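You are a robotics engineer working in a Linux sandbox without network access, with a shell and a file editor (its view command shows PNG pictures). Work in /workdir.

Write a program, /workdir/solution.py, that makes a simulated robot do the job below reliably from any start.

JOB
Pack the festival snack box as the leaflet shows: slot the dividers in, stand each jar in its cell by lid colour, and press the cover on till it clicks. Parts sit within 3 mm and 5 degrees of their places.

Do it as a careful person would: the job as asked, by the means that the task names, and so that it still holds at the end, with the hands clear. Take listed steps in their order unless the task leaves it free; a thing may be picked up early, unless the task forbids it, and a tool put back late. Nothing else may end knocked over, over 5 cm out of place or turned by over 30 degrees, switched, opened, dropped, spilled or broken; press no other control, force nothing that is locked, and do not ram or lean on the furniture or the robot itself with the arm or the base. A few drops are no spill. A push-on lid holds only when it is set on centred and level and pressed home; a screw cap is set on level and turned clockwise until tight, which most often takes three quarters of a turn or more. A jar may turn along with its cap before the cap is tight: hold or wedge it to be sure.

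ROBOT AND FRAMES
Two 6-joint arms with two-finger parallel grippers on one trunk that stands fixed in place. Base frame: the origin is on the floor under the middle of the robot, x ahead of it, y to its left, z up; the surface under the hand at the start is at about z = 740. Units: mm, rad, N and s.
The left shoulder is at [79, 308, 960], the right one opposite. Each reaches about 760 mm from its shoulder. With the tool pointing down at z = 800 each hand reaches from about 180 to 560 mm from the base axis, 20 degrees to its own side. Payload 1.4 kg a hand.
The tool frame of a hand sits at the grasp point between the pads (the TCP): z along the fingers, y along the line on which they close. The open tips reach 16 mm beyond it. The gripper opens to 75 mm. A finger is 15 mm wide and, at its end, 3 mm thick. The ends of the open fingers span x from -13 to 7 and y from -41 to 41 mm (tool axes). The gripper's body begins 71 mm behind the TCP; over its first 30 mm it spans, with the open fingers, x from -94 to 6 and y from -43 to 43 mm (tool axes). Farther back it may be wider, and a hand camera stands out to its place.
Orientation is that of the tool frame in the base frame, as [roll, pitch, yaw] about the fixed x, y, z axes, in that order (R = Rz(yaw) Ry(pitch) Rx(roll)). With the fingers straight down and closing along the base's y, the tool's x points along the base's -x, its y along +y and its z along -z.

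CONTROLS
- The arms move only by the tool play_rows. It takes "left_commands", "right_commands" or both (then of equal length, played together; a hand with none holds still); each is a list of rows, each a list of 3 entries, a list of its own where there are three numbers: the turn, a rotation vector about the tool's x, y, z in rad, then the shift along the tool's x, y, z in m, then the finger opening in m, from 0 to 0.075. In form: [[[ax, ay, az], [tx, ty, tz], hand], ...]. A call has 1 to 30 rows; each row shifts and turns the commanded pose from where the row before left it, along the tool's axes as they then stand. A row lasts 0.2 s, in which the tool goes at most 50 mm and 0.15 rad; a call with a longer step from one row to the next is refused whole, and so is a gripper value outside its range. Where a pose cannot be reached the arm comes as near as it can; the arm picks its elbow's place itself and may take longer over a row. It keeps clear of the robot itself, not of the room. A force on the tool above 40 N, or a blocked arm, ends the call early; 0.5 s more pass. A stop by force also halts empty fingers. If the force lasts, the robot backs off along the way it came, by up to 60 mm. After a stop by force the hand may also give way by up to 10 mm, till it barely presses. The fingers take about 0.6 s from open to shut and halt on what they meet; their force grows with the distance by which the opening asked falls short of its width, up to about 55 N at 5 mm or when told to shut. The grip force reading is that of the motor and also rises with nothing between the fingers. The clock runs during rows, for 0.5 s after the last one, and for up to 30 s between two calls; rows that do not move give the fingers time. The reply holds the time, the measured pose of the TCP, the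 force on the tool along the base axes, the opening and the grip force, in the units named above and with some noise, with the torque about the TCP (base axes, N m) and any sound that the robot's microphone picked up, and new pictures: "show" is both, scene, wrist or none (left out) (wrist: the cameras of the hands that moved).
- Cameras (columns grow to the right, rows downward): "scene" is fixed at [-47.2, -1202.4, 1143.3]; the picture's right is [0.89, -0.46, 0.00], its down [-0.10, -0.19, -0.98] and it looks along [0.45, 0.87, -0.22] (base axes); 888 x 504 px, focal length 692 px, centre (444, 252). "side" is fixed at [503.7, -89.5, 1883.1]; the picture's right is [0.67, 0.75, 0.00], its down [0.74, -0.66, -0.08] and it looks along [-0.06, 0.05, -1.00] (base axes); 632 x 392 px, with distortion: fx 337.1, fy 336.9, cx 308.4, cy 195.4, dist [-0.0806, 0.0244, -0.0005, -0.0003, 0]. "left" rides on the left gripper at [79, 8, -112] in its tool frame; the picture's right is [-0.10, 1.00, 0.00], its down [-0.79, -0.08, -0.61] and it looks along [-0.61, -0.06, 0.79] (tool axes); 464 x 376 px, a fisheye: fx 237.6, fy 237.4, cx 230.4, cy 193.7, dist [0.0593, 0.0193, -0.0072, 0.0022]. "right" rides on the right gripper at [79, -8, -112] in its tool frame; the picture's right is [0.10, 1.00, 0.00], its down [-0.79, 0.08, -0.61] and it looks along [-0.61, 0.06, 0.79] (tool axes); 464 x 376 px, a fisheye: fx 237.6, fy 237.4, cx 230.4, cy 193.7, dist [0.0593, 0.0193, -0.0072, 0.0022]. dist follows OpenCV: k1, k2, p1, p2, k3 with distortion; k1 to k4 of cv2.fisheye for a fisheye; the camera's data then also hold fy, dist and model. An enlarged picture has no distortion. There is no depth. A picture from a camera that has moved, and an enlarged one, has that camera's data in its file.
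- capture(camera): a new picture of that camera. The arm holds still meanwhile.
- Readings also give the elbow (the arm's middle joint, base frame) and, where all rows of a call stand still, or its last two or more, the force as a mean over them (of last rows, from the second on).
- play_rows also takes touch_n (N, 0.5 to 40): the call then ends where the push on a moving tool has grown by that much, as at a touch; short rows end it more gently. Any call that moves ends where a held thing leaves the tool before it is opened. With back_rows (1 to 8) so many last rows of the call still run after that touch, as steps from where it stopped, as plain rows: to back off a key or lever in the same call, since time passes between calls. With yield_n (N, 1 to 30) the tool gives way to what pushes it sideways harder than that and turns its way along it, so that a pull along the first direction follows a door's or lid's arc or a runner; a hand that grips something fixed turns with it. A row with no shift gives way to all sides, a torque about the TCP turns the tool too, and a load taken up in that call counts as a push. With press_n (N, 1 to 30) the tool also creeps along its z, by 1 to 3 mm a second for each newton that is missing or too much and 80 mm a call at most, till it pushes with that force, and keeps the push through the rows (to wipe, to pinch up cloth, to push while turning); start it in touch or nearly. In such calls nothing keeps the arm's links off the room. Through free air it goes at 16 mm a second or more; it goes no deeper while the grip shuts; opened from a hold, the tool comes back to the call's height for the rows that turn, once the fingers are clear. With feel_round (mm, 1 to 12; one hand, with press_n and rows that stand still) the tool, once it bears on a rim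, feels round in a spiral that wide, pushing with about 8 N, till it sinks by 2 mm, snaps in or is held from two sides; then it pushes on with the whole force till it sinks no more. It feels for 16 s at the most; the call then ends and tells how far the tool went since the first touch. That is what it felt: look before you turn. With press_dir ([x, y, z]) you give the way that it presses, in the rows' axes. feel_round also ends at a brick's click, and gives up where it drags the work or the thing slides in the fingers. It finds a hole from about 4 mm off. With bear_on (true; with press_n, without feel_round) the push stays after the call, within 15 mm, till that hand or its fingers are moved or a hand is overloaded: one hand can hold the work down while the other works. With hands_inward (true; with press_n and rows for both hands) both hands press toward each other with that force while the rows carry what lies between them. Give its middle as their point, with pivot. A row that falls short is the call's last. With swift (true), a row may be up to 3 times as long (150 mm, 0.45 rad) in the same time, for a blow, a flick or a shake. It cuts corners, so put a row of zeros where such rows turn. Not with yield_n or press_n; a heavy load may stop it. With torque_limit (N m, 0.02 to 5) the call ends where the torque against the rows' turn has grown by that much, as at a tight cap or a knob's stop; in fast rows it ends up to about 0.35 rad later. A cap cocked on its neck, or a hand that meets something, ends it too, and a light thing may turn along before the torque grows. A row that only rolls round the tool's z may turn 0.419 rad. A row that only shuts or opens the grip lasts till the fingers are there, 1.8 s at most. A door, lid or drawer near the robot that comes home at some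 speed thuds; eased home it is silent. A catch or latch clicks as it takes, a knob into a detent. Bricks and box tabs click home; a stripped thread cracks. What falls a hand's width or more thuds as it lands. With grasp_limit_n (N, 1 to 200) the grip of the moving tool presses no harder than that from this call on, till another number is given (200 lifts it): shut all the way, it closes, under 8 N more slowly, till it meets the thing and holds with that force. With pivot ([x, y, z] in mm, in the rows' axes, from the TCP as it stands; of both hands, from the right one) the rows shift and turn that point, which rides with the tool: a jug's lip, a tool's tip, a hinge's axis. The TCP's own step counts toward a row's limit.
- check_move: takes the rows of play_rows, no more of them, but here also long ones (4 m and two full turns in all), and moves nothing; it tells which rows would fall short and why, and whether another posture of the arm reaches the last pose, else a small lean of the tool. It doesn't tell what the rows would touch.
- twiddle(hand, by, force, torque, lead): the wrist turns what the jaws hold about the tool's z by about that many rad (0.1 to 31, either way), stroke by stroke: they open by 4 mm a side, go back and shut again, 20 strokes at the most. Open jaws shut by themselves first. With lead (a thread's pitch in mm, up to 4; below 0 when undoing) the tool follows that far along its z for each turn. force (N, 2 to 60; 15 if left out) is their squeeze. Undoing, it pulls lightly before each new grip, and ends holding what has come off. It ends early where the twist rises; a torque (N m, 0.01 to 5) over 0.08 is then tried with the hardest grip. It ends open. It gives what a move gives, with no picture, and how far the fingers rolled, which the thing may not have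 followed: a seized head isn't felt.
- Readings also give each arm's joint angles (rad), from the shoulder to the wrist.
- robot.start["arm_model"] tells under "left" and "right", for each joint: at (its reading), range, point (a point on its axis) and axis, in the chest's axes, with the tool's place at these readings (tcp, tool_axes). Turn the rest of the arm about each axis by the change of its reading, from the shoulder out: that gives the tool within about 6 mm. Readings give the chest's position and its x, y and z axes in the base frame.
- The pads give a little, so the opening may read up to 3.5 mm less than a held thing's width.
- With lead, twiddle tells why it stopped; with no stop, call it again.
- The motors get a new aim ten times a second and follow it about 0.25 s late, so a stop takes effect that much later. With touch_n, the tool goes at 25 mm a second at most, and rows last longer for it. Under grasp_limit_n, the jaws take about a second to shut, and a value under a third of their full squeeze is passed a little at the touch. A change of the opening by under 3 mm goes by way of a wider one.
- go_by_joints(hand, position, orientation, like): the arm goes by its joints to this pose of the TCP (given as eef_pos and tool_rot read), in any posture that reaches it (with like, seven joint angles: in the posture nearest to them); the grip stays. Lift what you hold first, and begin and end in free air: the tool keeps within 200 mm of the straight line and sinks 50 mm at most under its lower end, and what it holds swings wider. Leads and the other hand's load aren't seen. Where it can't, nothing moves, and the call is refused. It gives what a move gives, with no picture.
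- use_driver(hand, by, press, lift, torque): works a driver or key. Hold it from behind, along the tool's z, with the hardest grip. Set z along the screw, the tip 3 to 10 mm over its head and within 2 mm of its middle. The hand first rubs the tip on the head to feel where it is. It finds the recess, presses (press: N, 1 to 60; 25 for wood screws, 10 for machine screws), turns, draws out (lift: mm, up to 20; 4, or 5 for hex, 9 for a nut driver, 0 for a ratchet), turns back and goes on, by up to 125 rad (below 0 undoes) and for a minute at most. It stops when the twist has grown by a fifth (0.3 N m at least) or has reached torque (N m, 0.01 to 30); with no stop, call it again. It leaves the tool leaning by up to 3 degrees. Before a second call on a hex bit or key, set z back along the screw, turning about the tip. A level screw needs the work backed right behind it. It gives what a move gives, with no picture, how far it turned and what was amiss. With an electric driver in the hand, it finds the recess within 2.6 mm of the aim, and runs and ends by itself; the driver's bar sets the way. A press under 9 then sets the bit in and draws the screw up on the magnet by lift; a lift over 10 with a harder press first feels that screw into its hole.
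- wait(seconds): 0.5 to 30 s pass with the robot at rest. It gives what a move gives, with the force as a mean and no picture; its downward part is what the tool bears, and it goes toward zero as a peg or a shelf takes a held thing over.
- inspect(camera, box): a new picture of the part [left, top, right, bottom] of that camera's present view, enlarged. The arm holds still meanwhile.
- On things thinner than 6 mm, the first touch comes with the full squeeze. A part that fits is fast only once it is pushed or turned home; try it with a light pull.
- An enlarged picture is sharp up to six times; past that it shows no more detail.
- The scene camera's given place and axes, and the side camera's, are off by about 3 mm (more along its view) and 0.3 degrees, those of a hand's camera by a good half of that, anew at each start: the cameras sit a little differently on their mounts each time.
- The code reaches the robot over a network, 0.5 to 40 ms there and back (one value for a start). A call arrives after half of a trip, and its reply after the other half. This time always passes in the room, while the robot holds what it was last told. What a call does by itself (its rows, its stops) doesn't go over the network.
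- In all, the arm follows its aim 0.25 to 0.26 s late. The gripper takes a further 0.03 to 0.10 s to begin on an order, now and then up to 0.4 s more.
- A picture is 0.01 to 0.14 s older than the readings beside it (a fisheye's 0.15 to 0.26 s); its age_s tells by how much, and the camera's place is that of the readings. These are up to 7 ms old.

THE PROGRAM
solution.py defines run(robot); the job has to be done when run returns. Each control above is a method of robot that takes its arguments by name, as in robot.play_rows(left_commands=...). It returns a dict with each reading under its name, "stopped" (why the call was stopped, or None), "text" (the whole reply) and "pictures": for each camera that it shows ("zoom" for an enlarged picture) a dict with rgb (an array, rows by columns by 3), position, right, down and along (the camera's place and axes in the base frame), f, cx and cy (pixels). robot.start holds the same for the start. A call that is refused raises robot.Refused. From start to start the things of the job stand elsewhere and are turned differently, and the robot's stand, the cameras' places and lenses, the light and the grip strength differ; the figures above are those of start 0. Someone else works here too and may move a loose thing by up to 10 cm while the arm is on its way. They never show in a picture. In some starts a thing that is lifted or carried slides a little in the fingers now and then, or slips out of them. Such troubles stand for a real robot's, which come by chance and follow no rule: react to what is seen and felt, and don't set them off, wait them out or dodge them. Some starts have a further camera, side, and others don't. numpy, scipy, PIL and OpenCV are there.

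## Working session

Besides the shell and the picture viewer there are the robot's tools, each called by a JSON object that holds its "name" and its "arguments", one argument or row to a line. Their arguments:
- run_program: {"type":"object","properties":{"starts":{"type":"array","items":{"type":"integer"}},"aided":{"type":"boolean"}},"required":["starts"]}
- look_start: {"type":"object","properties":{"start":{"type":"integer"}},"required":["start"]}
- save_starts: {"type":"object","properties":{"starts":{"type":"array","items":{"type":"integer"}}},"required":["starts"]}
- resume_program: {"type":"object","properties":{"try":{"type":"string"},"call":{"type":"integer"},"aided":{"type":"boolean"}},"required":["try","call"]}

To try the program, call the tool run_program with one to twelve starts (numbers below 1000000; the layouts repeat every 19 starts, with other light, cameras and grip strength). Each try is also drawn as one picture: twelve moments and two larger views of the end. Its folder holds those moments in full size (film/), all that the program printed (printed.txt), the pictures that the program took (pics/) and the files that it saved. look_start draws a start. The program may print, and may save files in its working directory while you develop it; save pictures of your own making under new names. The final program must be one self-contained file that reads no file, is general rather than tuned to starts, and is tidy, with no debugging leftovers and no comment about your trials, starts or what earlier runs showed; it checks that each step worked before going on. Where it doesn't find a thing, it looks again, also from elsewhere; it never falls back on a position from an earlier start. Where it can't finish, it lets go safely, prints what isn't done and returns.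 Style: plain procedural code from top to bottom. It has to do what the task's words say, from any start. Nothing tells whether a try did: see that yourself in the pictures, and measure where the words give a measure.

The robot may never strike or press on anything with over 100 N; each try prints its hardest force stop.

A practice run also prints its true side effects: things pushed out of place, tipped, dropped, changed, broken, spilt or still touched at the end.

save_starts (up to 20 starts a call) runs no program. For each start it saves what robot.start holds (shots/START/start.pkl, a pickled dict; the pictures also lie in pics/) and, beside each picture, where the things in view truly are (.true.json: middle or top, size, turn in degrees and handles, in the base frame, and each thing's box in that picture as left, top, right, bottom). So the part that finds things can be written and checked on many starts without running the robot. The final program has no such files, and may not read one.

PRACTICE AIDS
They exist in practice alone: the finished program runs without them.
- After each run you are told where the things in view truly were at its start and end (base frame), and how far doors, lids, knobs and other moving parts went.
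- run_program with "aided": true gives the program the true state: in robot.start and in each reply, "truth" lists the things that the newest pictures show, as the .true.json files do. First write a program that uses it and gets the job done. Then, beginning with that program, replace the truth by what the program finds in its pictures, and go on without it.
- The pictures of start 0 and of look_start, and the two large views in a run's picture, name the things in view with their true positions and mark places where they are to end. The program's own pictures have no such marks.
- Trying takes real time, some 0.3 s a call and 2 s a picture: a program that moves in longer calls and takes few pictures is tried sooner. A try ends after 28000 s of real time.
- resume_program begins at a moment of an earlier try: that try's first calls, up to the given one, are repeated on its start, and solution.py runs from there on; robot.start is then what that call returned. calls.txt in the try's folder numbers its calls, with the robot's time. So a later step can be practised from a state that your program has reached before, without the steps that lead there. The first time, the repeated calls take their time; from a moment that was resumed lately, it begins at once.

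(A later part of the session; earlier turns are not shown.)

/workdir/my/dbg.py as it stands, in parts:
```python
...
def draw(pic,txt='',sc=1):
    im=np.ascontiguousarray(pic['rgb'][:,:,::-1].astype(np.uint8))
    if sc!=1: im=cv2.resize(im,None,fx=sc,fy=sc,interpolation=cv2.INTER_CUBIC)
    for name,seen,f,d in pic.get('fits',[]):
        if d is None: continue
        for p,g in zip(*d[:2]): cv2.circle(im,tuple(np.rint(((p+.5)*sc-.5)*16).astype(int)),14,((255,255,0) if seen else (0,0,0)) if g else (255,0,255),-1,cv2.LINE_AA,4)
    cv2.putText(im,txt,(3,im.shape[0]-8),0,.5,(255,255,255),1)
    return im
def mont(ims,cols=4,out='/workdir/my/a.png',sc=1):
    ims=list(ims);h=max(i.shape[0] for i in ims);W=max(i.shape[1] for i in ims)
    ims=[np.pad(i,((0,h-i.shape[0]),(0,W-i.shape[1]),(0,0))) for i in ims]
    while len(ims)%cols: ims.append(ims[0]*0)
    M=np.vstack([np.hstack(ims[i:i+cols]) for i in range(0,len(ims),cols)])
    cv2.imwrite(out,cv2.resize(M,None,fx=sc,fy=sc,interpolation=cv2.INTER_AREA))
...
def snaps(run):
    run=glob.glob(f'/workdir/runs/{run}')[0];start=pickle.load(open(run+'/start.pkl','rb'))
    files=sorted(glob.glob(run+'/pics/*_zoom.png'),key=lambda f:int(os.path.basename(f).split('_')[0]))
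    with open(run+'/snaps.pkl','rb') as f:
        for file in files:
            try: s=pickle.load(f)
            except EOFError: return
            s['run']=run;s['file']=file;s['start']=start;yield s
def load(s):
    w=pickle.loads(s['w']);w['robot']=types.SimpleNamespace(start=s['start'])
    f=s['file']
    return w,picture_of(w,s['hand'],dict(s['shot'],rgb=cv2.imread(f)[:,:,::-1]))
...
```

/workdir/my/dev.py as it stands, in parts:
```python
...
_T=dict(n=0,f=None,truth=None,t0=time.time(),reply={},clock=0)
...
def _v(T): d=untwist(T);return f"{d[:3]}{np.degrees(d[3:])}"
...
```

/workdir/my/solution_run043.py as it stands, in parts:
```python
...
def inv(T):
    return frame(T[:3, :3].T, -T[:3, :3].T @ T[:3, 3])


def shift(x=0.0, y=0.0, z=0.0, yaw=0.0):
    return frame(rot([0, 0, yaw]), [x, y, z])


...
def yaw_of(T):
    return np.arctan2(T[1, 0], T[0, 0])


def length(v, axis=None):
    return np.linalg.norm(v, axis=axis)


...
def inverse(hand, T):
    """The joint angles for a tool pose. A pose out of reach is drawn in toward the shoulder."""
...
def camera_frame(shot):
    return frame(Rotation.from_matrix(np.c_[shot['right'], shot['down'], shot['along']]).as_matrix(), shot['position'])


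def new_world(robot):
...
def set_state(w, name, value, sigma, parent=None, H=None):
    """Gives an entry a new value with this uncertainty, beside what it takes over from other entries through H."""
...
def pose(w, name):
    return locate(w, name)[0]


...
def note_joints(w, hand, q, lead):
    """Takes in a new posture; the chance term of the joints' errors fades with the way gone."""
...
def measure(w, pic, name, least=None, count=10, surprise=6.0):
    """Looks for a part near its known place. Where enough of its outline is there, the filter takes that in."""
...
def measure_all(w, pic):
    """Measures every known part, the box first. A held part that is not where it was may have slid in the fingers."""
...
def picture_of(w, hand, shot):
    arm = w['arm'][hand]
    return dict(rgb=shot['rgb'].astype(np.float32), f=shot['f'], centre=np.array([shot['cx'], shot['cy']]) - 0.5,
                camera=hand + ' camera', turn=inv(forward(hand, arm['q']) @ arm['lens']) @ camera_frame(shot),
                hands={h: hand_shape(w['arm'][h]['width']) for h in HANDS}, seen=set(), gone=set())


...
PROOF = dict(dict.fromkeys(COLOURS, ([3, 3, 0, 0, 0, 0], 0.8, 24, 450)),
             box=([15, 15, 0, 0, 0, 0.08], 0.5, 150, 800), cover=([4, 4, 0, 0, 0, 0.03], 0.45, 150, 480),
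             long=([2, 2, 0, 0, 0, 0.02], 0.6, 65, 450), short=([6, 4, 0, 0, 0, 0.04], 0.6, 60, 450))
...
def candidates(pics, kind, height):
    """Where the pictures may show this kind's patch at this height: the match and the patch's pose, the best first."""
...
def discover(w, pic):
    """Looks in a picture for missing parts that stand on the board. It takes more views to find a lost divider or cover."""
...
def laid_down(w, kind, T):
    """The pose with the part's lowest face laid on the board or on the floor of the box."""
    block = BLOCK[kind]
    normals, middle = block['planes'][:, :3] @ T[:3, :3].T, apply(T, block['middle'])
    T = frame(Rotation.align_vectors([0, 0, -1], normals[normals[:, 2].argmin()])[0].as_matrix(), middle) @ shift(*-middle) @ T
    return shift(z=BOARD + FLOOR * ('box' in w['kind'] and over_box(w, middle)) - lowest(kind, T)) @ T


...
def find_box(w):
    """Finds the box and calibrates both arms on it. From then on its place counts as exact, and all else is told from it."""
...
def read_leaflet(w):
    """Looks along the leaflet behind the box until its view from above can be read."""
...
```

View /workdir/my/a.png

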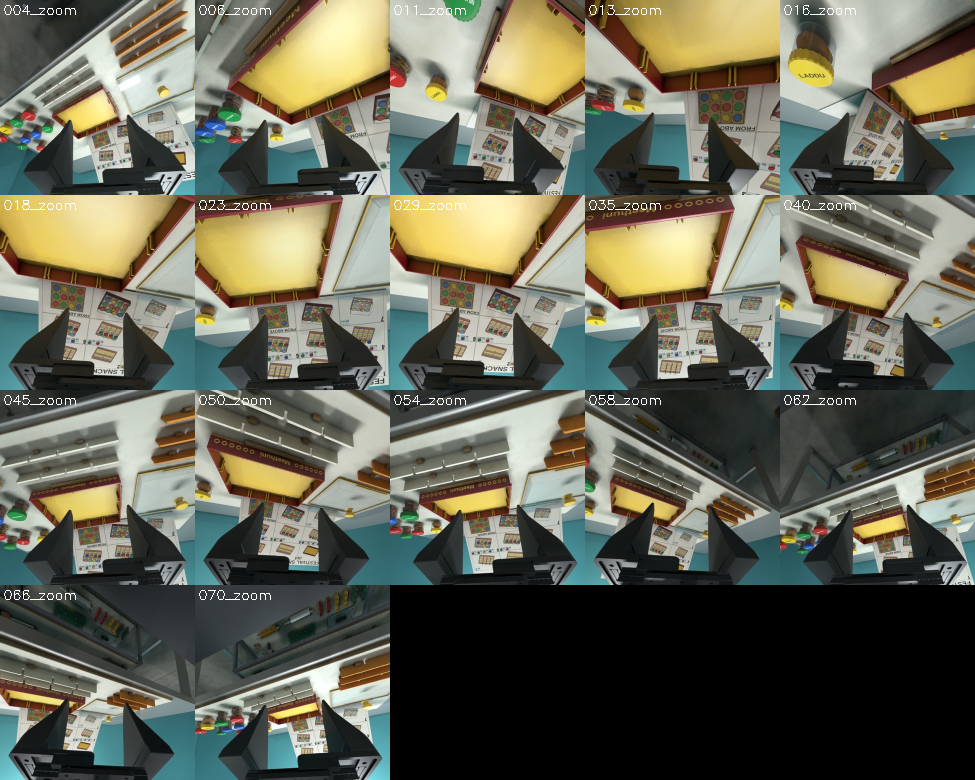

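```bash
cd /workdir && cat build.sh; cat my/dev.py; grep -n "DEV" src/*.py
```

```text
#!/bin/sh
# dev build by default; "final" strips the tracing
cd /workdir
if [ "$1" = final ]; then cat src/p*.py | grep -v '# DEV$' > solution.py; else cat src/p*.py my/dev.py $1 > solution.py; fi
python3 -c "compile(open('solution.py').read(),'s','exec')"


# ======== development only: tracing
import os,pickle,time,inspect as _insp,traceback
np.set_printoptions(precision=1,suppress=True,linewidth=250)
_T=dict(n=0,f=None,truth=None,t0=time.time(),reply={},clock=0)
def _tr(*a):
    if _T['f'] is None: _T['f']=open('trace.txt','w')
    print(_T['n'],*a,file=_T['f'],flush=True)
def _v(T): d=untwist(T);return f"{d[:3]}{np.degrees(d[3:])}"
class _Robot:
    def __init__(s,r): s.r=r;s.start=r.start;s.Refused=r.Refused
    def __getattr__(s,k):
        def f(**kw):
            _T['n']+=1
            if k=='play_rows' and _T.get('open_at') is not None:
                rows=[v for x,v in kw.items() if x.endswith('_commands')][0];n=_T.pop('open_at')
                if n>=len(rows): _T['open_at']=n-len(rows)
                else:
                    n=min(n,24);z=[0,0,0];rows[n:]=[[a,t,_T['open_to']/1000] for a,t,g in (rows[n:]+[[z,z,0]]*3)[:3]]+[[z,z,0.0]]*3;_tr('DROPPING in row',n);_T['cut']=1
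            try: r=getattr(s.r,k)(**kw)
            except s.Refused as e: _tr('REFUSED',k,e);raise
            if _T.pop('cut',None): r['stopped']='dev drop'
            _T['reply']=r;_T['clock']=r.get('clock',_T['clock'])
            if r.get('stopped'): _tr('STOP',r['stopped'])
            if r.get('heard'): _tr('HEARD',r['heard'])
            for l in r['text'].splitlines():
                if 'out of reach' in l: _tr('NOTE',l)
            return r
        return f
def _wrap(name,after=None,before=None):
    f=globals()[name]
    def g(*a,**k):
        b=before(*a,**k) if before else None
        r=f(*a,**k)
        if after: after(r,b,*a,**k)
        return r
    globals()[name]=g
def _snap(w): return pickle.dumps({k:v for k,v in w.items() if k!='robot'})
def _after_look(pic,b,w,hand,*a,**k):
    r=_T['reply'];shot={k:v for k,v in r['pictures']['zoom'].items() if k!='rgb'}
    with open('snaps.pkl','ab') as f: pickle.dump(dict(n=_T['n'],w=b,hand=hand,shot=shot,truth=r.get('truth')),f)
    s=' '.join(f"{n.replace(' ','')}{'' if ok else '!'}:{f['share']:.2f}/{f['marks']}"+(f"/z{length(f['z']):.0f}" if length(f['z'])>3 else '') for n,ok,f,d in pic.get('fits',[]) if f['marks']>=10 and (not ok or length(f['z'])>3 or n in('box',_T.get('name'))))
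    n=_T.get('name')
    if n in w['kind']:
        T=pose(w,n);k=w['kind'][n];c=apply(place_of(w,n),[0,0,26 if k in COLOURS else 14])
        s+=f" | at {c} tilt{np.degrees(T[2,:2])}"
        if _T.get('goal') is not None and length((T-_T['goal'])[:2,3])<20: s+=f" off{(place_of(w,n)-_T['place'])[:3,3]}"
        tr=[t for t in r.get('truth') or [] if 'centre' in t]
        if tr:
            t=min(tr,key=lambda t:length(t['centre']-_T['origin']-c))['centre']-_T['origin']
            if length(t-c)<20 and k!='cover': s+=f" E{c-t}"
        if w['parent'][n]: s+=f" pad{apply(inv(w['value'][n]),PAD)}"
    _tr('look',hand[0],s)
_wrap('look',_after_look,lambda w,*a,**k:_snap(w))
def _after_follow(r,b,w,hand,path,*a,**k):
    T=pose(w,hand);goal=_T['leg'];_tr('move',hand[0],len(path),goal[:3,3].round(),'err',(T-goal)[:3,3],np.degrees(rotvec(T[:3,:3]@goal[:3,:3].T)),'F',w['arm'][hand]['force'].round(),'w',w['arm'][hand]['width'])
_wrap('follow',_after_follow)
_wrap('leg',lambda r,b,w,hand,start,goal,*a,**k:_T.update(leg=goal))
def _after_play(r,b,w,hand,aims):
    a=w['arm'][hand]
    with open('plays.pkl','ab') as f: pickle.dump(dict(n=_T['n'],hand=hand,q0=b,aims=np.array(aims),q=a['q'],lead=a['lead'],kind=w['kind'].get(a['holds']),weight=a['weight'],force=a['force'],ok=r,by=[f.function for f in _insp.stack(0)[2:9] if f.function!='g']),f)
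_wrap('play',_after_play,lambda w,hand,aims:w['arm'][hand]['q'])
_wrap('forget',lambda r,b,w,name,*a:_tr('FORGET',name,w['lost_at'][name]))
_wrap('discover_fallen',lambda r,b,w,pics,name:_tr('FALLEN',name,name in w['kind'] and _v(place_of(w,name)),[(round(float(t[1]),2),int(t[2]),(inv(pose(w,'box'))@t[3])[:3,3].round().tolist()) for t in sorted(w.pop('tried'),key=lambda t:-t[0])[:2]],round(time.time()-b)),lambda *a:time.time())
_wrap('read_leaflet',lambda r,b,w:_tr('LEAFLET',r and ''.join(c[0] for c in r)))
_wrap('settle',lambda r,b,w,hand,goal,pts,within:_T['n']>b[0] and _tr('settle',hand[0],r,_T['n']-b[0],np.array(b[1]),np.array(misfit(pose(w,hand),goal,pts))),lambda w,hand,goal,pts,within:(_T['n'],misfit(pose(w,hand),goal,pts)))
_wrap('ease_in',lambda r,b,w,hand,goal:_tr('eased',np.array(misfit(pose(w,hand)@w['value'][w['arm'][hand]['holds']],goal@w['value'][w['arm'][hand]['holds']],FEET[w['kind'][w['arm'][hand]['holds']]])),'J3',round(np.degrees(w['arm'][hand]['q'][2]))))
_wrap('push',lambda r,b,w,hand,forces,*a,**k:_tr('push',max(forces),'d',(pose(w,hand)-b[1])[:3,3],'F',w['arm'][hand]['force']),lambda w,hand,*a,**k:(w['arm'][hand]['q'],pose(w,hand)))
_wrap('set_gap',lambda r,b,w,hand,gap:_tr('gap',gap,w['arm'][hand]['width'],_T['reply'].get(hand+'_grasp_force'),'moved',(pose(w,hand)-b)[:3,3]),lambda w,hand,gap:pose(w,hand))
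_wrap('discover',lambda r,b,w,pic,*a:len(b[0])<len(w['wanted']) and _tr('discover',[(n,pose(w,n)[:2,3].round().tolist()) for n in w['kind'] if n not in b[0]],'rejected',[(n,round(float(f['share']),2),f['count']) for n,ok,f,d in pic.get('fits',[])[b[1]:] if not ok and f['share']>.45],round(time.time()-b[2],1)),lambda w,pic,*a:(set(w['kind']),len(pic.get('fits',[])),time.time()))
def _after_transfer(r,b,w,plan):
    n=plan['name'];_tr('PUT',n,r,'off',n in w['kind'] and (round(off_by(w,n,plan['put']['place']),1),(place_of(w,n)-plan['put']['place'])[:3,3]))
    _T['fails']=_T.get('fails',0)+(not r and plan['put']['last'])
    if _T['fails']>_T.get('most',7): raise SystemExit('dev abort')
_wrap('transfer',_after_transfer)
_wrap('press',lambda r,b,w,hand,force,**k:_tr('press',force,'d',(pose(w,hand)-b)[:3,3],'F',w['arm'][hand]['force']),lambda w,hand,*a,**k:pose(w,hand))
_wrap('plan_transfer',lambda r,b,w,names,place:(r is None or time.time()-b>4) and _tr('PLAN',names,r and r['cost'],round(time.time()-b,1)),lambda *a:time.time())
_wrap('check_jars',lambda r,b,w:_tr('CHECK',{n:(round(float(off_by(w,n,s['place'])),1) if n in w['kind'] else None,) +(() if n in w['packed'] else ('OUT',)) for n,s in b.items()}),lambda w:dict(w['packed']))
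def _before_take(w,plan):
    name,hand,tool=plan['name'],plan['hand'],plan['take']['tool']
    _T['name']=name;_tr('== TAKE',name,hand,tool[:3,3].round(),'cost',round(plan['cost'],1),'lean',plan['take']['lean'],plan['put']['lean'],*([] if plan['put']['last'] else ['STOPOVER',_v(plan['put']['place'])]),'tilt',round(np.degrees(np.arcsin(-tool[2,0]))),'heading',round(np.degrees(np.arctan2(-tool[0,1],tool[1,1]))),'t',_T['clock'])
_wrap('take',lambda r,*a:r is True or _tr('TAKE ->',r),_before_take)
def _before_pack(w,step): kind,place=step['kind'],step['place'];_T['goal']=pose(w,'box')@place;_T['place']=place;_T['w']=w;_tr('==== PACK',kind,place[:2,3],'box',pose(w,'box')[:2,3],round(np.degrees(yaw_of(pose(w,'box'))),2))
_wrap('pack',lambda r,b,w,step:undone(w,[step]) and _tr('PACK FAILED'),_before_pack)
_run=run
def run(robot):
    pickle.dump(robot.start,open('start.pkl','wb'))
    tr=[t['centre'] for t in robot.start.get('truth') or [] if 'long' in str(t.get('name',t))]
    _T['origin']=np.array(min(tr))+[175,0,-14] if tr else np.zeros(3)
    try: _run(_Robot(robot))
    except Exception: _tr('CRASH',traceback.format_exc());print(traceback.format_exc()[-500:])
    finally: _tr('END real',round(time.time()-_T['t0']),'cpu',round(time.process_time()))
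def _resume(robot,run,n):
    """the world as it was at the look with call number n (before that look was taken in)"""
    with open(f'/workdir/runs/{run}/snaps.pkl','rb') as f:
        while True:
            s=pickle.load(f)
            if s['n']==n: break
    w=pickle.loads(s['w']);w['robot']=robot;robot.start=pickle.load(open(f'/workdir/runs/{run}/start.pkl','rb'))
    pickle.dump(robot.start,open('start.pkl','wb'));_T['n']=n
    for k,v in new_world(robot).items(): w.setdefault(k,v)
    return w

def _drop_on_next_travel(w,hand,goal,frac):
    here=pose(w,hand);h=travel_height(w,hand,here,goal);a,b=raised(here,h),raised(goal,h)
    _T['open_at']=len(leg(w,hand,here,a,35))+int(frac*len(leg(w,hand,a,b,42,False)))-1;_T['open_to']=w['arm'][hand]['grip']['width']+7
_wrap('slide',None,lambda w,plan:_tr('== SLIDE',plan['name'],plan['hand'],plan['way']))
src/p3_vision.py:129:    for o, i in zip(outlines, np.split(rows, np.cumsum([len(o[2]) for o in outlines]))): o[0]['dbg'] = (o[3] + o[4] * (J @ dz)[i, None], good[i], o[2], (exact[rows, k] - J @ dz)[i], o[5], o[6], o[4])  # DEV
src/p4_filter.py:135:    pic.setdefault('fits', []).append((name, seen, dict(found, share=share, count=found['good'].sum(), marks=len(found['good'])), pic.pop('dbg', None)))  # DEV
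src/p6_find.py:190:    w['tried'] = []  # DEV
src/p6_find.py:200:        w['tried'].append((merit, share, count, T, [pic.pop('dbg', None) for pic in pics], found))  # DEV
```

```bash
cd /workdir && cat > my/x12.py <<'EOF'

def pack_box(w):
    if not find_box(w):
        return ['box']
    print('box', _v(pose(w,'box')), 'missed', w['box_missed'], 'calls', _T['n'])
    colours = read_leaflet(w)
    print(colours and ''.join(c[0] for c in colours), 'calls', _T['n'])
    return ['practice']
EOF
./build.sh my/x12.py
```

```text
(no output)
```

{"name": "run_program", "arguments": {
  "starts": [190],
  "aided": true
}}

```text
start 190: the program ran to its end; ended at 59 s after 20 calls; force stops 0; side effects: none; picture: runs/044_start190/film.png
truly, at the start (base frame, mm): long divider middle [392.0, 0.0, 766.0], turned -90.0 degrees; long divider middle [430.0, 0.0, 766.0], turned -90.0 degrees; short divider middle [382.0, 280.0, 766.0], turned -90.0 degrees; short divider middle [417.0, 280.0, 766.0], turned -90.0 degrees; short divider middle [452.0, 280.0, 766.0], turned -90.0 degrees; boondi jar middle [512.0, -325.0, 778.0], turned -90.0 degrees; laddu jar middle [680.0, -200.0, 778.0], turned 146.0 degrees; murukku jar middle [422.0, -250.0, 778.0], turned -90.0 degrees; chegodi jar middle [602.0, -325.0, 778.0], turned -90.0 degrees; murukku jar middle [512.0, -175.0, 778.0], turned -90.0 degrees; chegodi jar middle [447.0, -407.0, 778.0], turned 117.0 degrees; chegodi jar middle [670.0, -281.0, 778.0], turned -43.0 degrees; murukku jar middle [539.0, -391.0, 778.0], turned 131.0 degrees; chegodi jar middle [422.0, -175.0, 778.0], turned -90.0 degrees; murukku jar middle [697.0, -365.0, 778.0], turned 57.0 degrees; laddu jar middle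 [422.0, -325.0, 778.0], turned -90.0 degrees
truly, at the end (base frame, mm): long divider middle [392.0, 0.0, 766.0], turned -90.0 degrees; long divider middle [430.0, 0.0, 766.0], turned -90.0 degrees; short divider middle [382.0, 280.0, 766.0], turned -90.0 degrees; short divider middle [417.0, 280.0, 766.0], turned -90.0 degrees; short divider middle [452.0, 280.0, 766.0], turned -90.0 degrees; boondi jar middle [512.0, -325.0, 778.0], turned -90.0 degrees; laddu jar middle [680.0, -200.0, 778.0], turned 146.0 degrees; murukku jar middle [422.0, -250.0, 778.0], turned -90.0 degrees; chegodi jar middle [602.0, -325.0, 778.0], turned -90.0 degrees; murukku jar middle [512.0, -175.0, 778.0], turned -90.0 degrees; chegodi jar middle [447.0, -407.0, 778.0], turned 117.0 degrees; chegodi jar middle [670.0, -281.0, 778.0], turned -43.0 degrees; murukku jar middle [539.0, -391.0, 778.0], turned 131.0 degrees; chegodi jar middle [422.0, -175.0, 778.0], turned -90.0 degrees; murukku jar middle [697.0, -365.0, 778.0], turned 57.0 degrees; laddu jar middle [422.0, -325.0, 778.0], turned -90.0 degrees
box [562.4  -7.7 752. ][ 0.   0.  -0.8] missed 0 calls 17
bygrgrrgrgyb calls 19
Not done: practice.
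```

```bash
cd /workdir && cat runs/044_start190/trace.txt; cat > my/o1.py <<'EOF'
exec(open('/workdir/my/dbg.py').read())
S=list(snaps('044_start190'));turn={}
for s in S:
    w,pic=load(s);turn[s['hand']]=pic['turn']
start=S[0]['start'];w=new_world(types.SimpleNamespace(start=start));w['wanted']={'box':'box'}
fs=sorted(glob.glob('runs/043_start190/pics/*_zoom.png'));ims=[]
for f,hand in zip(fs,['left']*3+['right']*3+['left','right']):
    shot=json.load(open(f[:-3]+'json'));shot['rgb']=cv2.imread(f)[:,:,::-1]
    T=camera_frame(shot)@inv(turn[hand])@inv(w['arm'][hand]['lens'])
    note_joints(w,hand,inverse(hand,T),np.zeros(6))
    pic=picture_of(w,hand,shot);measure_all(w,pic);pic['eye']=pose(w,pic['camera'])@pic['turn']
    if 'box' not in w['kind']: print([(round(float(m),2),T[:2,3],round(np.degrees(yaw_of(T)))) for m,T in candidates([pic],'box',15)])
    discover(w,pic)
    print(f[-12:],hand,[(n,ok,round(float(d['share']),2),d['marks'],round(float(length(d['z'])),1)) for n,ok,d,_ in pic.get('fits',[])],'box' in w['kind'] and (pose(w,'box')[:3,3],np.degrees(yaw_of(pose(w,'box')))))
    ims.append(draw(pic,f[-12:]))
mont(ims[:6],3)
EOF
python my/o1.py
```

```text
1 move r 13 [ 190. -500.  980.] err [-0.8 -1.4 -0.7] [-0.   0.5  0.1] F [ 1. -3.  1.] w 74.9
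2 move l 14 [ 394.  132. 1042.] err [-1.3 -1.6 -0.7] [-0.5  0.2 -0.1] F [-3.  2. -2.] w 74.9
3 discover [('box', [560.0, -31.0])] rejected [] 0.7
3 look l box:0.88/289/z4
4 move l 9 [481.  12. 933.] err [-0.6 -1.9 -0.2] [ 0.  -0.  -0.3] F [-3.  2. -1.] w 74.9
5 look l box:0.77/397/z3
6 move l 16 [512. -37. 862.] err [-4.8 -0.3 -5.4] [ 0.5  0.8 -0.3] F [-0.  1. -0.] w 74.9
7 look l box:0.74/438
8 move l 27 [532.  10. 862.] err [ 0.1 -0.5  1.7] [ 0.3 -0.4  0.1] F [-1. -0.  1.] w 74.9
9 look l box:0.86/340
11 move l 31 [190. 500. 980.] err [ 0.4  0.  -0.2] [-0.1 -0.1  0. ] F [2. 1. 0.] w 74.9
12 move r 21 [478. -57. 938.] err [1.1 4.5 0. ] [ 1.1 -0.2  0.5] F [-2. -1. -0.] w 74.9
13 look r box:0.71/349
14 move r 16 [517.   3. 862.] err [-0.8  1.9  1.4] [ 0.  -0.   0.4] F [-0. -1.  1.] w 74.9
15 look r box:0.65/447
16 move r 26 [537. -43. 862.] err [-1.2 -0.9 -9.1] [-0.2  0.5 -0.2] F [4. 2. 0.] w 74.9
17 look r box:0.72/327
18 move r 20 [583.  -5. 909.] err [ 1.   0.6 -2.5] [-0.1  0.2  0.2] F [4. 3. 0.] w 74.9
19 look r box:0.72/305
19 LEAFLET bygrgrrgrgyb
20 move r 25 [ 190. -500.  980.] err [-0.6  1.3  0.4] [-0.  0.  0.] F [ 3. -2.  1.] w 74.9
20 END real 46 cpu 3
[(0.59, array([590., -78.]), -90), (0.29, array([588.,  48.]), -90), (0.24, array([440., 244.]), 2), (0.23, array([716., -98.]), 76)]
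004_zoom.png left [('box', np.False_, 0.44, 277, 2.0), ('box', np.False_, 0.32, 293, 3.2), ('box', np.False_, 0.21, 224, 2.6), ('box', np.True_, 0.58, 271, 4.9)] (array([677.  , -92.68, 752.  ]), np.float64(89.74779754512569))
006_zoom.png left [('box', np.False_, 0.19, 349, 0.9)] (array([677.  , -92.68, 752.  ]), np.float64(89.74779754512569))
011_zoom.png left [('box', np.False_, 0.05, 360, 2.3)] (array([677.  , -92.68, 752.  ]), np.float64(89.74779754512569))
013_zoom.png right [('box', np.False_, 0.31, 331, 3.0)] (array([677.  , -92.68, 752.  ]), np.float64(89.74779754512569))
016_zoom.png right [('box', np.False_, 0.07, 310, 1.7)] (array([677.  , -92.68, 752.  ]), np.float64(89.74779754512569))
018_zoom.png right [('box', np.False_, 0.33, 258, 2.4)] (array([677.  , -92.68, 752.  ]), np.float64(89.74779754512569))
023_zoom.png left [('box', np.False_, 0.18, 224, 1.7)] (array([677.  , -92.68, 752.  ]), np.float64(89.74779754512569))
029_zoom.png right [('box', np.False_, 0.33, 242, 2.5)] (array([677.  , -92.68, 752.  ]), np.float64(89.74779754512569))
```

View /workdir/my/a.png

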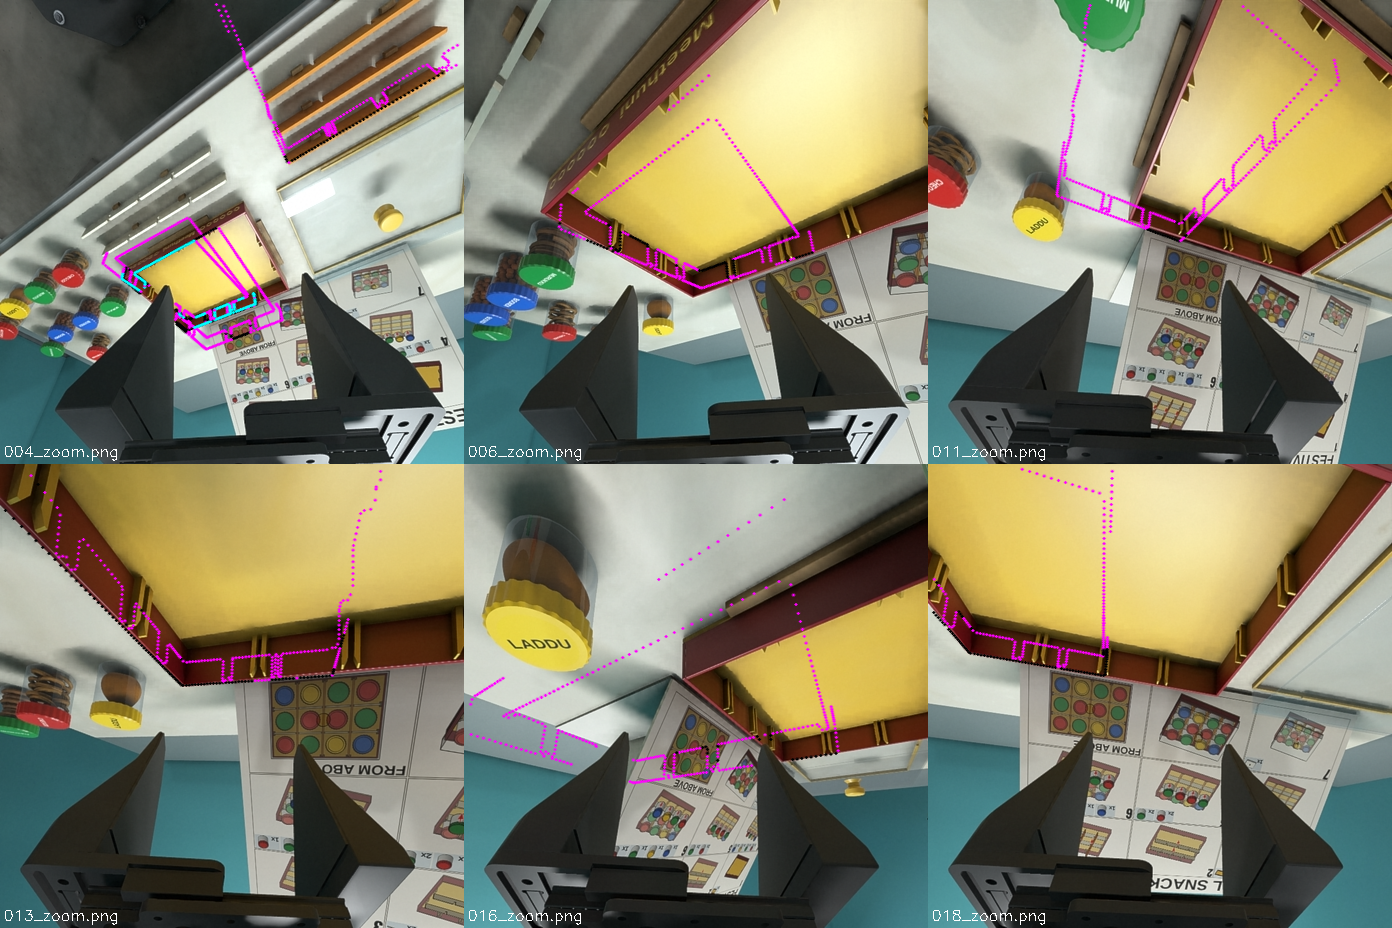

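```bash
cd /workdir; nproc; cat > my/o2.py <<'EOF'
exec(open('/workdir/my/dbg.py').read())
from multiprocessing import Pool
cv2.setNumThreads(1)
S=list(snaps('044_start190'));turn={}
for s in S:
    w,pic=load(s);turn[s['hand']]=pic['turn']
start=S[0]['start']
def zooms(run): return sorted(glob.glob(run+'/pics/*_zoom.png'),key=lambda f:int(os.path.basename(f).split('_')[0]))
def fresh():
    w=new_world(types.SimpleNamespace(start=start));w['wanted']={'box':'box'};return w
def feed(w,f,hand):
    shot=json.load(open(f[:-3]+'json'));shot['rgb']=cv2.imread(f)[:,:,::-1]
    note_joints(w,hand,inverse(hand,camera_frame(shot)@inv(turn[hand])@inv(w['arm'][hand]['lens'])),np.zeros(6))
    pic=picture_of(w,hand,shot);pic['eye']=pose(w,pic['camera'])@pic['turn'];return pic
RUNS=[r for n in ('029','030','032','033','034','038','039','040','043') for r in sorted(glob.glob(f'runs/{n}_start*'))]
def one(run):
    w=fresh();pic=feed(w,zooms(run)[0],'left');out=[]
    for k,(m,patch) in enumerate(candidates([pic],'box',15)):
        for t in (0,np.pi/2):
            v=copy.deepcopy(w);set_state(v,'box',laid_down(v,'box',patch)@shift(yaw=t),PROOF['box'][0]);v['kind']['box']='box'
            measure(v,pic,'box',.01,1,99);d=pic['fits'][-1][2]
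            out.append((k,round(float(m),2),int(t>0),round(float(d['share']),2),int(d['count']),round(float(length(d['z'])),1),round(float(np.degrees(yaw_of(pose(v,'box')))))))
    return run,out
if __name__=='__main__':
    R=Pool().map(one,RUNS);pickle.dump(R,open('my/o2.pkl','wb'))
    for run,out in R:
        ok=[o for o in out if abs((o[6]+90)%180-90)<10];bad=[o for o in out if o not in ok]
        print(run[5:],'first',out[0][1:] if out else None,'| best aligned',max(ok,key=lambda o:o[3],default=None)[:4],'| best turned',max(bad,key=lambda o:o[3])[3])
EOF
time python my/o2.py
```

```text
2
029_start38 first (0.65, 0, 0.82, 236, 2.4, 0) | best aligned (0, 0.65, 0, 0.82) | best turned 0.3
029_start39 first (0.58, 0, 0.66, 230, 1.7, -2) | best aligned (0, 0.58, 0, 0.66) | best turned 0.4
029_start41 first (0.65, 0, 0.73, 250, 1.0, -2) | best aligned (0, 0.65, 0, 0.73) | best turned 0.43
029_start42 first (0.62, 0, 0.71, 269, 0.5, 0) | best aligned (0, 0.62, 0, 0.71) | best turned 0.4
029_start49 first (0.65, 0, 0.86, 324, 1.0, 2) | best aligned (0, 0.65, 0, 0.86) | best turned 0.51
029_start56 first (0.58, 0, 0.8, 308, 1.7, 2) | best aligned (0, 0.58, 0, 0.8) | best turned 0.27
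030_start59 first (0.64, 0, 0.85, 278, 2.4, 4) | best aligned (0, 0.64, 0, 0.85) | best turned 0.49
030_start62 first (0.63, 0, 0.76, 257, 3.0, -1) | best aligned (0, 0.63, 0, 0.76) | best turned 0.45
030_start63 first (0.62, 0, 0.83, 303, 1.4, 3) | best aligned (0, 0.62, 0, 0.83) | best turned 0.51
030_start64 first (0.41, 0, 0.27, 102, 0.7, -89) | best aligned (0, 0.41, 1, 0.62) | best turned 0.36
030_start65 first (0.61, 0, 0.79, 296, 0.7, 0) | best aligned (0, 0.61, 0, 0.79) | best turned 0.46
030_start66 first (0.61, 0, 0.51, 190, 2.5, -86) | best aligned (0, 0.61, 1, 0.84) | best turned 0.51
030_start67 first (0.53, 0, 0.74, 287, 2.0, 1) | best aligned (0, 0.53, 0, 0.74) | best turned 0.47
030_start69 first (0.73, 0, 0.85, 313, 2.0, 2) | best aligned (0, 0.73, 0, 0.85) | best turned 0.5
030_start70 first (0.6, 0, 0.48, 172, 2.9, -89) | best aligned (0, 0.6, 1, 0.84) | best turned 0.48
030_start72 first (0.64, 0, 0.86, 303, 0.7, 1) | best aligned (0, 0.64, 0, 0.86) | best turned 0.56
030_start73 first (0.54, 0, 0.75, 267, 1.2, 2) | best aligned (0, 0.54, 0, 0.75) | best turned 0.38
030_start74 first (0.63, 0, 0.8, 297, 2.1, 0) | best aligned (0, 0.63, 0, 0.8) | best turned 0.45
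032_start100 first (0.6, 0, 0.78, 267, 3.0, -1) | best aligned (0, 0.6, 0, 0.78) | best turned 0.44
032_start101 first (0.64, 0, 0.78, 282, 1.4, 3) | best aligned (0, 0.64, 0, 0.78) | best turned 0.51
032_start102 first (0.44, 0, 0.34, 129, 1.0, -90) | best aligned (1, 0.29, 0, 0.75) | best turned 0.34
032_start103 first (0.6, 0, 0.75, 286, 0.7, 0) | best aligned (0, 0.6, 0, 0.75) | best turned 0.44
032_start104 first (0.63, 0, 0.85, 320, 2.0, 3) | best aligned (0, 0.63, 0, 0.85) | best turned 0.49
032_start105 first (0.58, 0, 0.74, 286, 2.1, 1) | best aligned (0, 0.58, 0, 0.74) | best turned 0.48
032_start106 first (0.56, 0, 0.72, 270, 0.8, 3) | best aligned (0, 0.56, 0, 0.72) | best turned 0.44
032_start95 first (0.63, 0, 0.85, 246, 3.1, -1) | best aligned (0, 0.63, 0, 0.85) | best turned 0.53
032_start96 first (0.6, 0, 0.79, 282, 1.7, 0) | best aligned (0, 0.6, 0, 0.79) | best turned 0.44
032_start97 first (0.7, 0, 0.9, 298, 1.4, 5) | best aligned (0, 0.7, 0, 0.9) | best turned 0.55
032_start98 first (0.65, 0, 0.85, 295, 0.8, -1) | best aligned (0, 0.65, 0, 0.85) | best turned 0.47
032_start99 first (0.66, 0, 0.85, 322, 0.5, 0) | best aligned (0, 0.66, 0, 0.85) | best turned 0.48
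033_start107 first (0.7, 0, 0.68, 249, 2.0, 2) | best aligned (0, 0.7, 0, 0.68) | best turned 0.39
033_start108 first (0.62, 0, 0.44, 157, 2.4, -90) | best aligned (0, 0.62, 1, 0.82) | best turned 0.44
033_start109 first (0.67, 0, 0.86, 331, 1.5, 0) | best aligned (0, 0.67, 0, 0.86) | best turned 0.49
033_start110 first (0.62, 0, 0.82, 292, 0.9, 1) | best aligned (0, 0.62, 0, 0.82) | best turned 0.49
033_start111 first (0.57, 0, 0.71, 255, 1.6, 2) | best aligned (0, 0.57, 0, 0.71) | best turned 0.41
033_start112 first (0.65, 0, 0.81, 302, 1.7, 1) | best aligned (0, 0.65, 0, 0.81) | best turned 0.47
033_start113 first (0.52, 0, 0.74, 284, 1.3, -1) | best aligned (0, 0.52, 0, 0.74) | best turned 0.31
033_start114 first (0.68, 0, 0.87, 255, 2.9, -1) | best aligned (1, 0.28, 0, 0.88) | best turned 0.46
033_start115 first (0.56, 0, 0.73, 260, 1.7, -1) | best aligned (0, 0.56, 0, 0.73) | best turned 0.39
033_start117 first (0.62, 0, 0.75, 253, 1.0, -2) | best aligned (0, 0.62, 0, 0.75) | best turned 0.41
033_start119 first (0.63, 0, 0.71, 242, 3.0, -1) | best aligned (0, 0.63, 0, 0.71) | best turned 0.37
033_start121 first (0.44, 0, 0.73, 289, 1.2, -1) | best aligned (0, 0.44, 0, 0.73) | best turned 0.35
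034_start122 first (0.62, 0, 0.86, 325, 0.8, 0) | best aligned (0, 0.62, 0, 0.86) | best turned 0.49
034_start123 first (0.64, 0, 0.74, 276, 1.8, 3) | best aligned (0, 0.64, 0, 0.74) | best turned 0.41
034_start124 first (0.52, 0, 0.72, 282, 2.4, 0) | best aligned (0, 0.52, 0, 0.72) | best turned 0.49
034_start125 first (0.61, 0, 0.79, 299, 1.8, 1) | best aligned (0, 0.61, 0, 0.79) | best turned 0.44
034_start126 first (0.68, 0, 0.8, 296, 2.0, 2) | best aligned (0, 0.68, 0, 0.8) | best turned 0.49
034_start127 first (0.59, 0, 0.75, 269, 2.6, 1) | best aligned (0, 0.59, 0, 0.75) | best turned 0.41
034_start128 first (0.59, 0, 0.81, 307, 1.2, 0) | best aligned (0, 0.59, 0, 0.81) | best turned 0.46
034_start129 first (0.64, 0, 0.84, 305, 0.7, 1) | best aligned (0, 0.64, 0, 0.84) | best turned 0.5
034_start130 first (0.62, 0, 0.85, 304, 1.6, 2) | best aligned (0, 0.62, 0, 0.85) | best turned 0.5
034_start133 first (0.67, 0, 0.83, 242, 2.6, -1) | best aligned (0, 0.67, 0, 0.83) | best turned 0.44
034_start138 first (0.65, 0, 0.74, 252, 3.0, -1) | best aligned (0, 0.65, 0, 0.74) | best turned 0.41
034_start157 first (0.68, 0, 0.77, 264, 2.9, 0) | best aligned (0, 0.68, 0, 0.77) | best turned 0.45
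038_start131 first (0.66, 0, 0.85, 320, 1.8, 1) | best aligned (0, 0.66, 0, 0.85) | best turned 0.46
038_start132 first (0.53, 0, 0.63, 247, 2.2, 2) | best aligned (0, 0.53, 0, 0.63) | best turned 0.32
038_start134 first (0.56, 0, 0.78, 269, 2.0, -1) | best aligned (0, 0.56, 0, 0.78) | best turned 0.4
038_start135 first (0.61, 0, 0.84, 271, 2.3, 4) | best aligned (0, 0.61, 0, 0.84) | best turned 0.49
038_start136 first (0.63, 0, 0.76, 260, 0.8, -2) | best aligned (0, 0.63, 0, 0.76) | best turned 0.43
038_start137 first (0.62, 0, 0.79, 302, 0.5, 0) | best aligned (0, 0.62, 0, 0.79) | best turned 0.47
038_start139 first (0.63, 0, 0.83, 299, 1.3, 3) | best aligned (0, 0.63, 0, 0.83) | best turned 0.53
038_start140 first (0.47, 0, 0.74, 294, 0.7, 0) | best aligned (0, 0.47, 0, 0.74) | best turned 0.58
038_start141 first (0.67, 0, 0.89, 339, 0.8, 0) | best aligned (0, 0.67, 0, 0.89) | best turned 0.51
038_start143 first (0.65, 0, 0.76, 294, 2.5, 1) | best aligned (0, 0.65, 0, 0.76) | best turned 0.48
038_start144 first (0.67, 0, 0.85, 318, 1.2, 2) | best aligned (0, 0.67, 0, 0.85) | best turned 0.51
038_start149 first (0.57, 0, 0.8, 287, 1.4, 2) | best aligned (0, 0.57, 0, 0.8) | best turned 0.41
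039_start158 first (0.62, 0, 0.79, 288, 0.8, 4) | best aligned (0, 0.62, 0, 0.79) | best turned 0.5
039_start159 first (0.38, 0, 0.29, 109, 0.6, -90) | best aligned (0, 0.38, 1, 0.59) | best turned 0.29
039_start160 first (0.65, 0, 0.87, 327, 0.7, 0) | best aligned (0, 0.65, 0, 0.87) | best turned 0.49
039_start161 first (0.65, 0, 0.81, 298, 1.8, 3) | best aligned (0, 0.65, 0, 0.81) | best turned 0.48
039_start162 first (0.51, 0, 0.75, 292, 2.1, 0) | best aligned (0, 0.51, 0, 0.75) | best turned 0.45
039_start163 first (0.61, 0, 0.73, 274, 1.0, 3) | best aligned (0, 0.61, 0, 0.73) | best turned 0.42
039_start164 first (0.73, 0, 0.87, 314, 2.0, 2) | best aligned (0, 0.73, 0, 0.87) | best turned 0.49
039_start165 first (0.63, 0, 0.8, 292, 2.6, 0) | best aligned (0, 0.63, 0, 0.8) | best turned 0.43
039_start166 first (0.66, 0, 0.87, 332, 1.9, 0) | best aligned (0, 0.66, 0, 0.87) | best turned 0.51
039_start167 first (0.61, 0, 0.72, 252, 0.5, 1) | best aligned (0, 0.61, 0, 0.72) | best turned 0.42
039_start168 first (0.59, 0, 0.84, 299, 1.2, 2) | best aligned (0, 0.59, 0, 0.84) | best turned 0.49
039_start169 first (0.65, 0, 0.84, 315, 1.8, 1) | best aligned (0, 0.65, 0, 0.84) | best turned 0.48
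040_start170 first (0.53, 0, 0.79, 305, 1.4, -1) | best aligned (0, 0.53, 0, 0.79) | best turned 0.44
040_start171 first (0.69, 0, 0.78, 224, 2.6, 0) | best aligned (0, 0.69, 0, 0.78) | best turned 0.46
040_start172 first (0.58, 0, 0.78, 273, 1.9, -2) | best aligned (0, 0.58, 0, 0.78) | best turned 0.39
040_start173 first (0.66, 0, 0.91, 306, 2.4, 4) | best aligned (0, 0.66, 0, 0.91) | best turned 0.55
040_start174 first (0.62, 0, 0.72, 245, 1.0, -1) | best aligned (0, 0.62, 0, 0.72) | best turned 0.39
040_start175 first (0.66, 0, 0.78, 294, 0.5, 0) | best aligned (0, 0.66, 0, 0.78) | best turned 0.46
040_start176 first (0.66, 0, 0.77, 263, 2.9, -1) | best aligned (0, 0.66, 0, 0.77) | best turned 0.48
040_start177 first (0.65, 0, 0.76, 274, 1.7, 3) | best aligned (0, 0.65, 0, 0.76) | best turned 0.45
040_start178 first (0.48, 0, 0.73, 287, 0.7, 0) | best aligned (0, 0.48, 0, 0.73) | best turned 0.49
040_start179 first (0.59, 0, 0.69, 260, 0.6, 0) | best aligned (0, 0.59, 0, 0.69) | best turned 0.38
040_start180 first (0.65, 0, 0.82, 302, 1.9, 3) | best aligned (0, 0.65, 0, 0.82) | best turned 0.5
040_start181 first (0.55, 0, 0.71, 274, 2.2, 2) | best aligned (0, 0.55, 0, 0.71) | best turned 0.45
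043_start182 first (0.63, 0, 0.72, 268, 1.2, 3) | best aligned (0, 0.63, 0, 0.72) | best turned 0.46
043_start183 first (0.66, 0, 0.75, 274, 2.1, 2) | best aligned (0, 0.66, 0, 0.75) | best turned 0.42
043_start184 first (0.61, 0, 0.49, 178, 2.8, -90) | best aligned (0, 0.61, 1, 0.85) | best turned 0.49
043_start185 first (0.61, 0, 0.8, 303, 1.8, -1) | best aligned (0, 0.61, 0, 0.8) | best turned 0.46
043_start186 first (0.64, 0, 0.82, 287, 0.5, 1) | best aligned (0, 0.64, 0, 0.82) | best turned 0.52
043_start187 first (0.58, 0, 0.8, 288, 1.4, 2) | best aligned (0, 0.58, 0, 0.8) | best turned 0.41
043_start188 first (0.65, 0, 0.86, 324, 1.9, 0) | best aligned (0, 0.65, 0, 0.86) | best turned 0.5
043_start189 first (0.52, 0, 0.81, 310, 1.3, 1) | best aligned (0, 0.52, 0, 0.81) | best turned 0.43
043_start190 first (0.59, 0, 0.44, 122, 2.0, -92) | best aligned (0, 0.59, 1, 0.85) | best turned 0.58
043_start191 first (0.6, 0, 0.68, 238, 1.9, -1) | best aligned (0, 0.6, 0, 0.68) | best turned 0.42
043_start192 first (0.61, 0, 0.84, 277, 1.7, 5) | best aligned (0, 0.61, 0, 0.84) | best turned 0.52
043_start193 first (0.65, 0, 0.76, 257, 0.9, -2) | best aligned (0, 0.65, 0, 0.76) | best turned 0.44
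real	1m57.703s
user	3m49.513s
sys	0m1.973s
```

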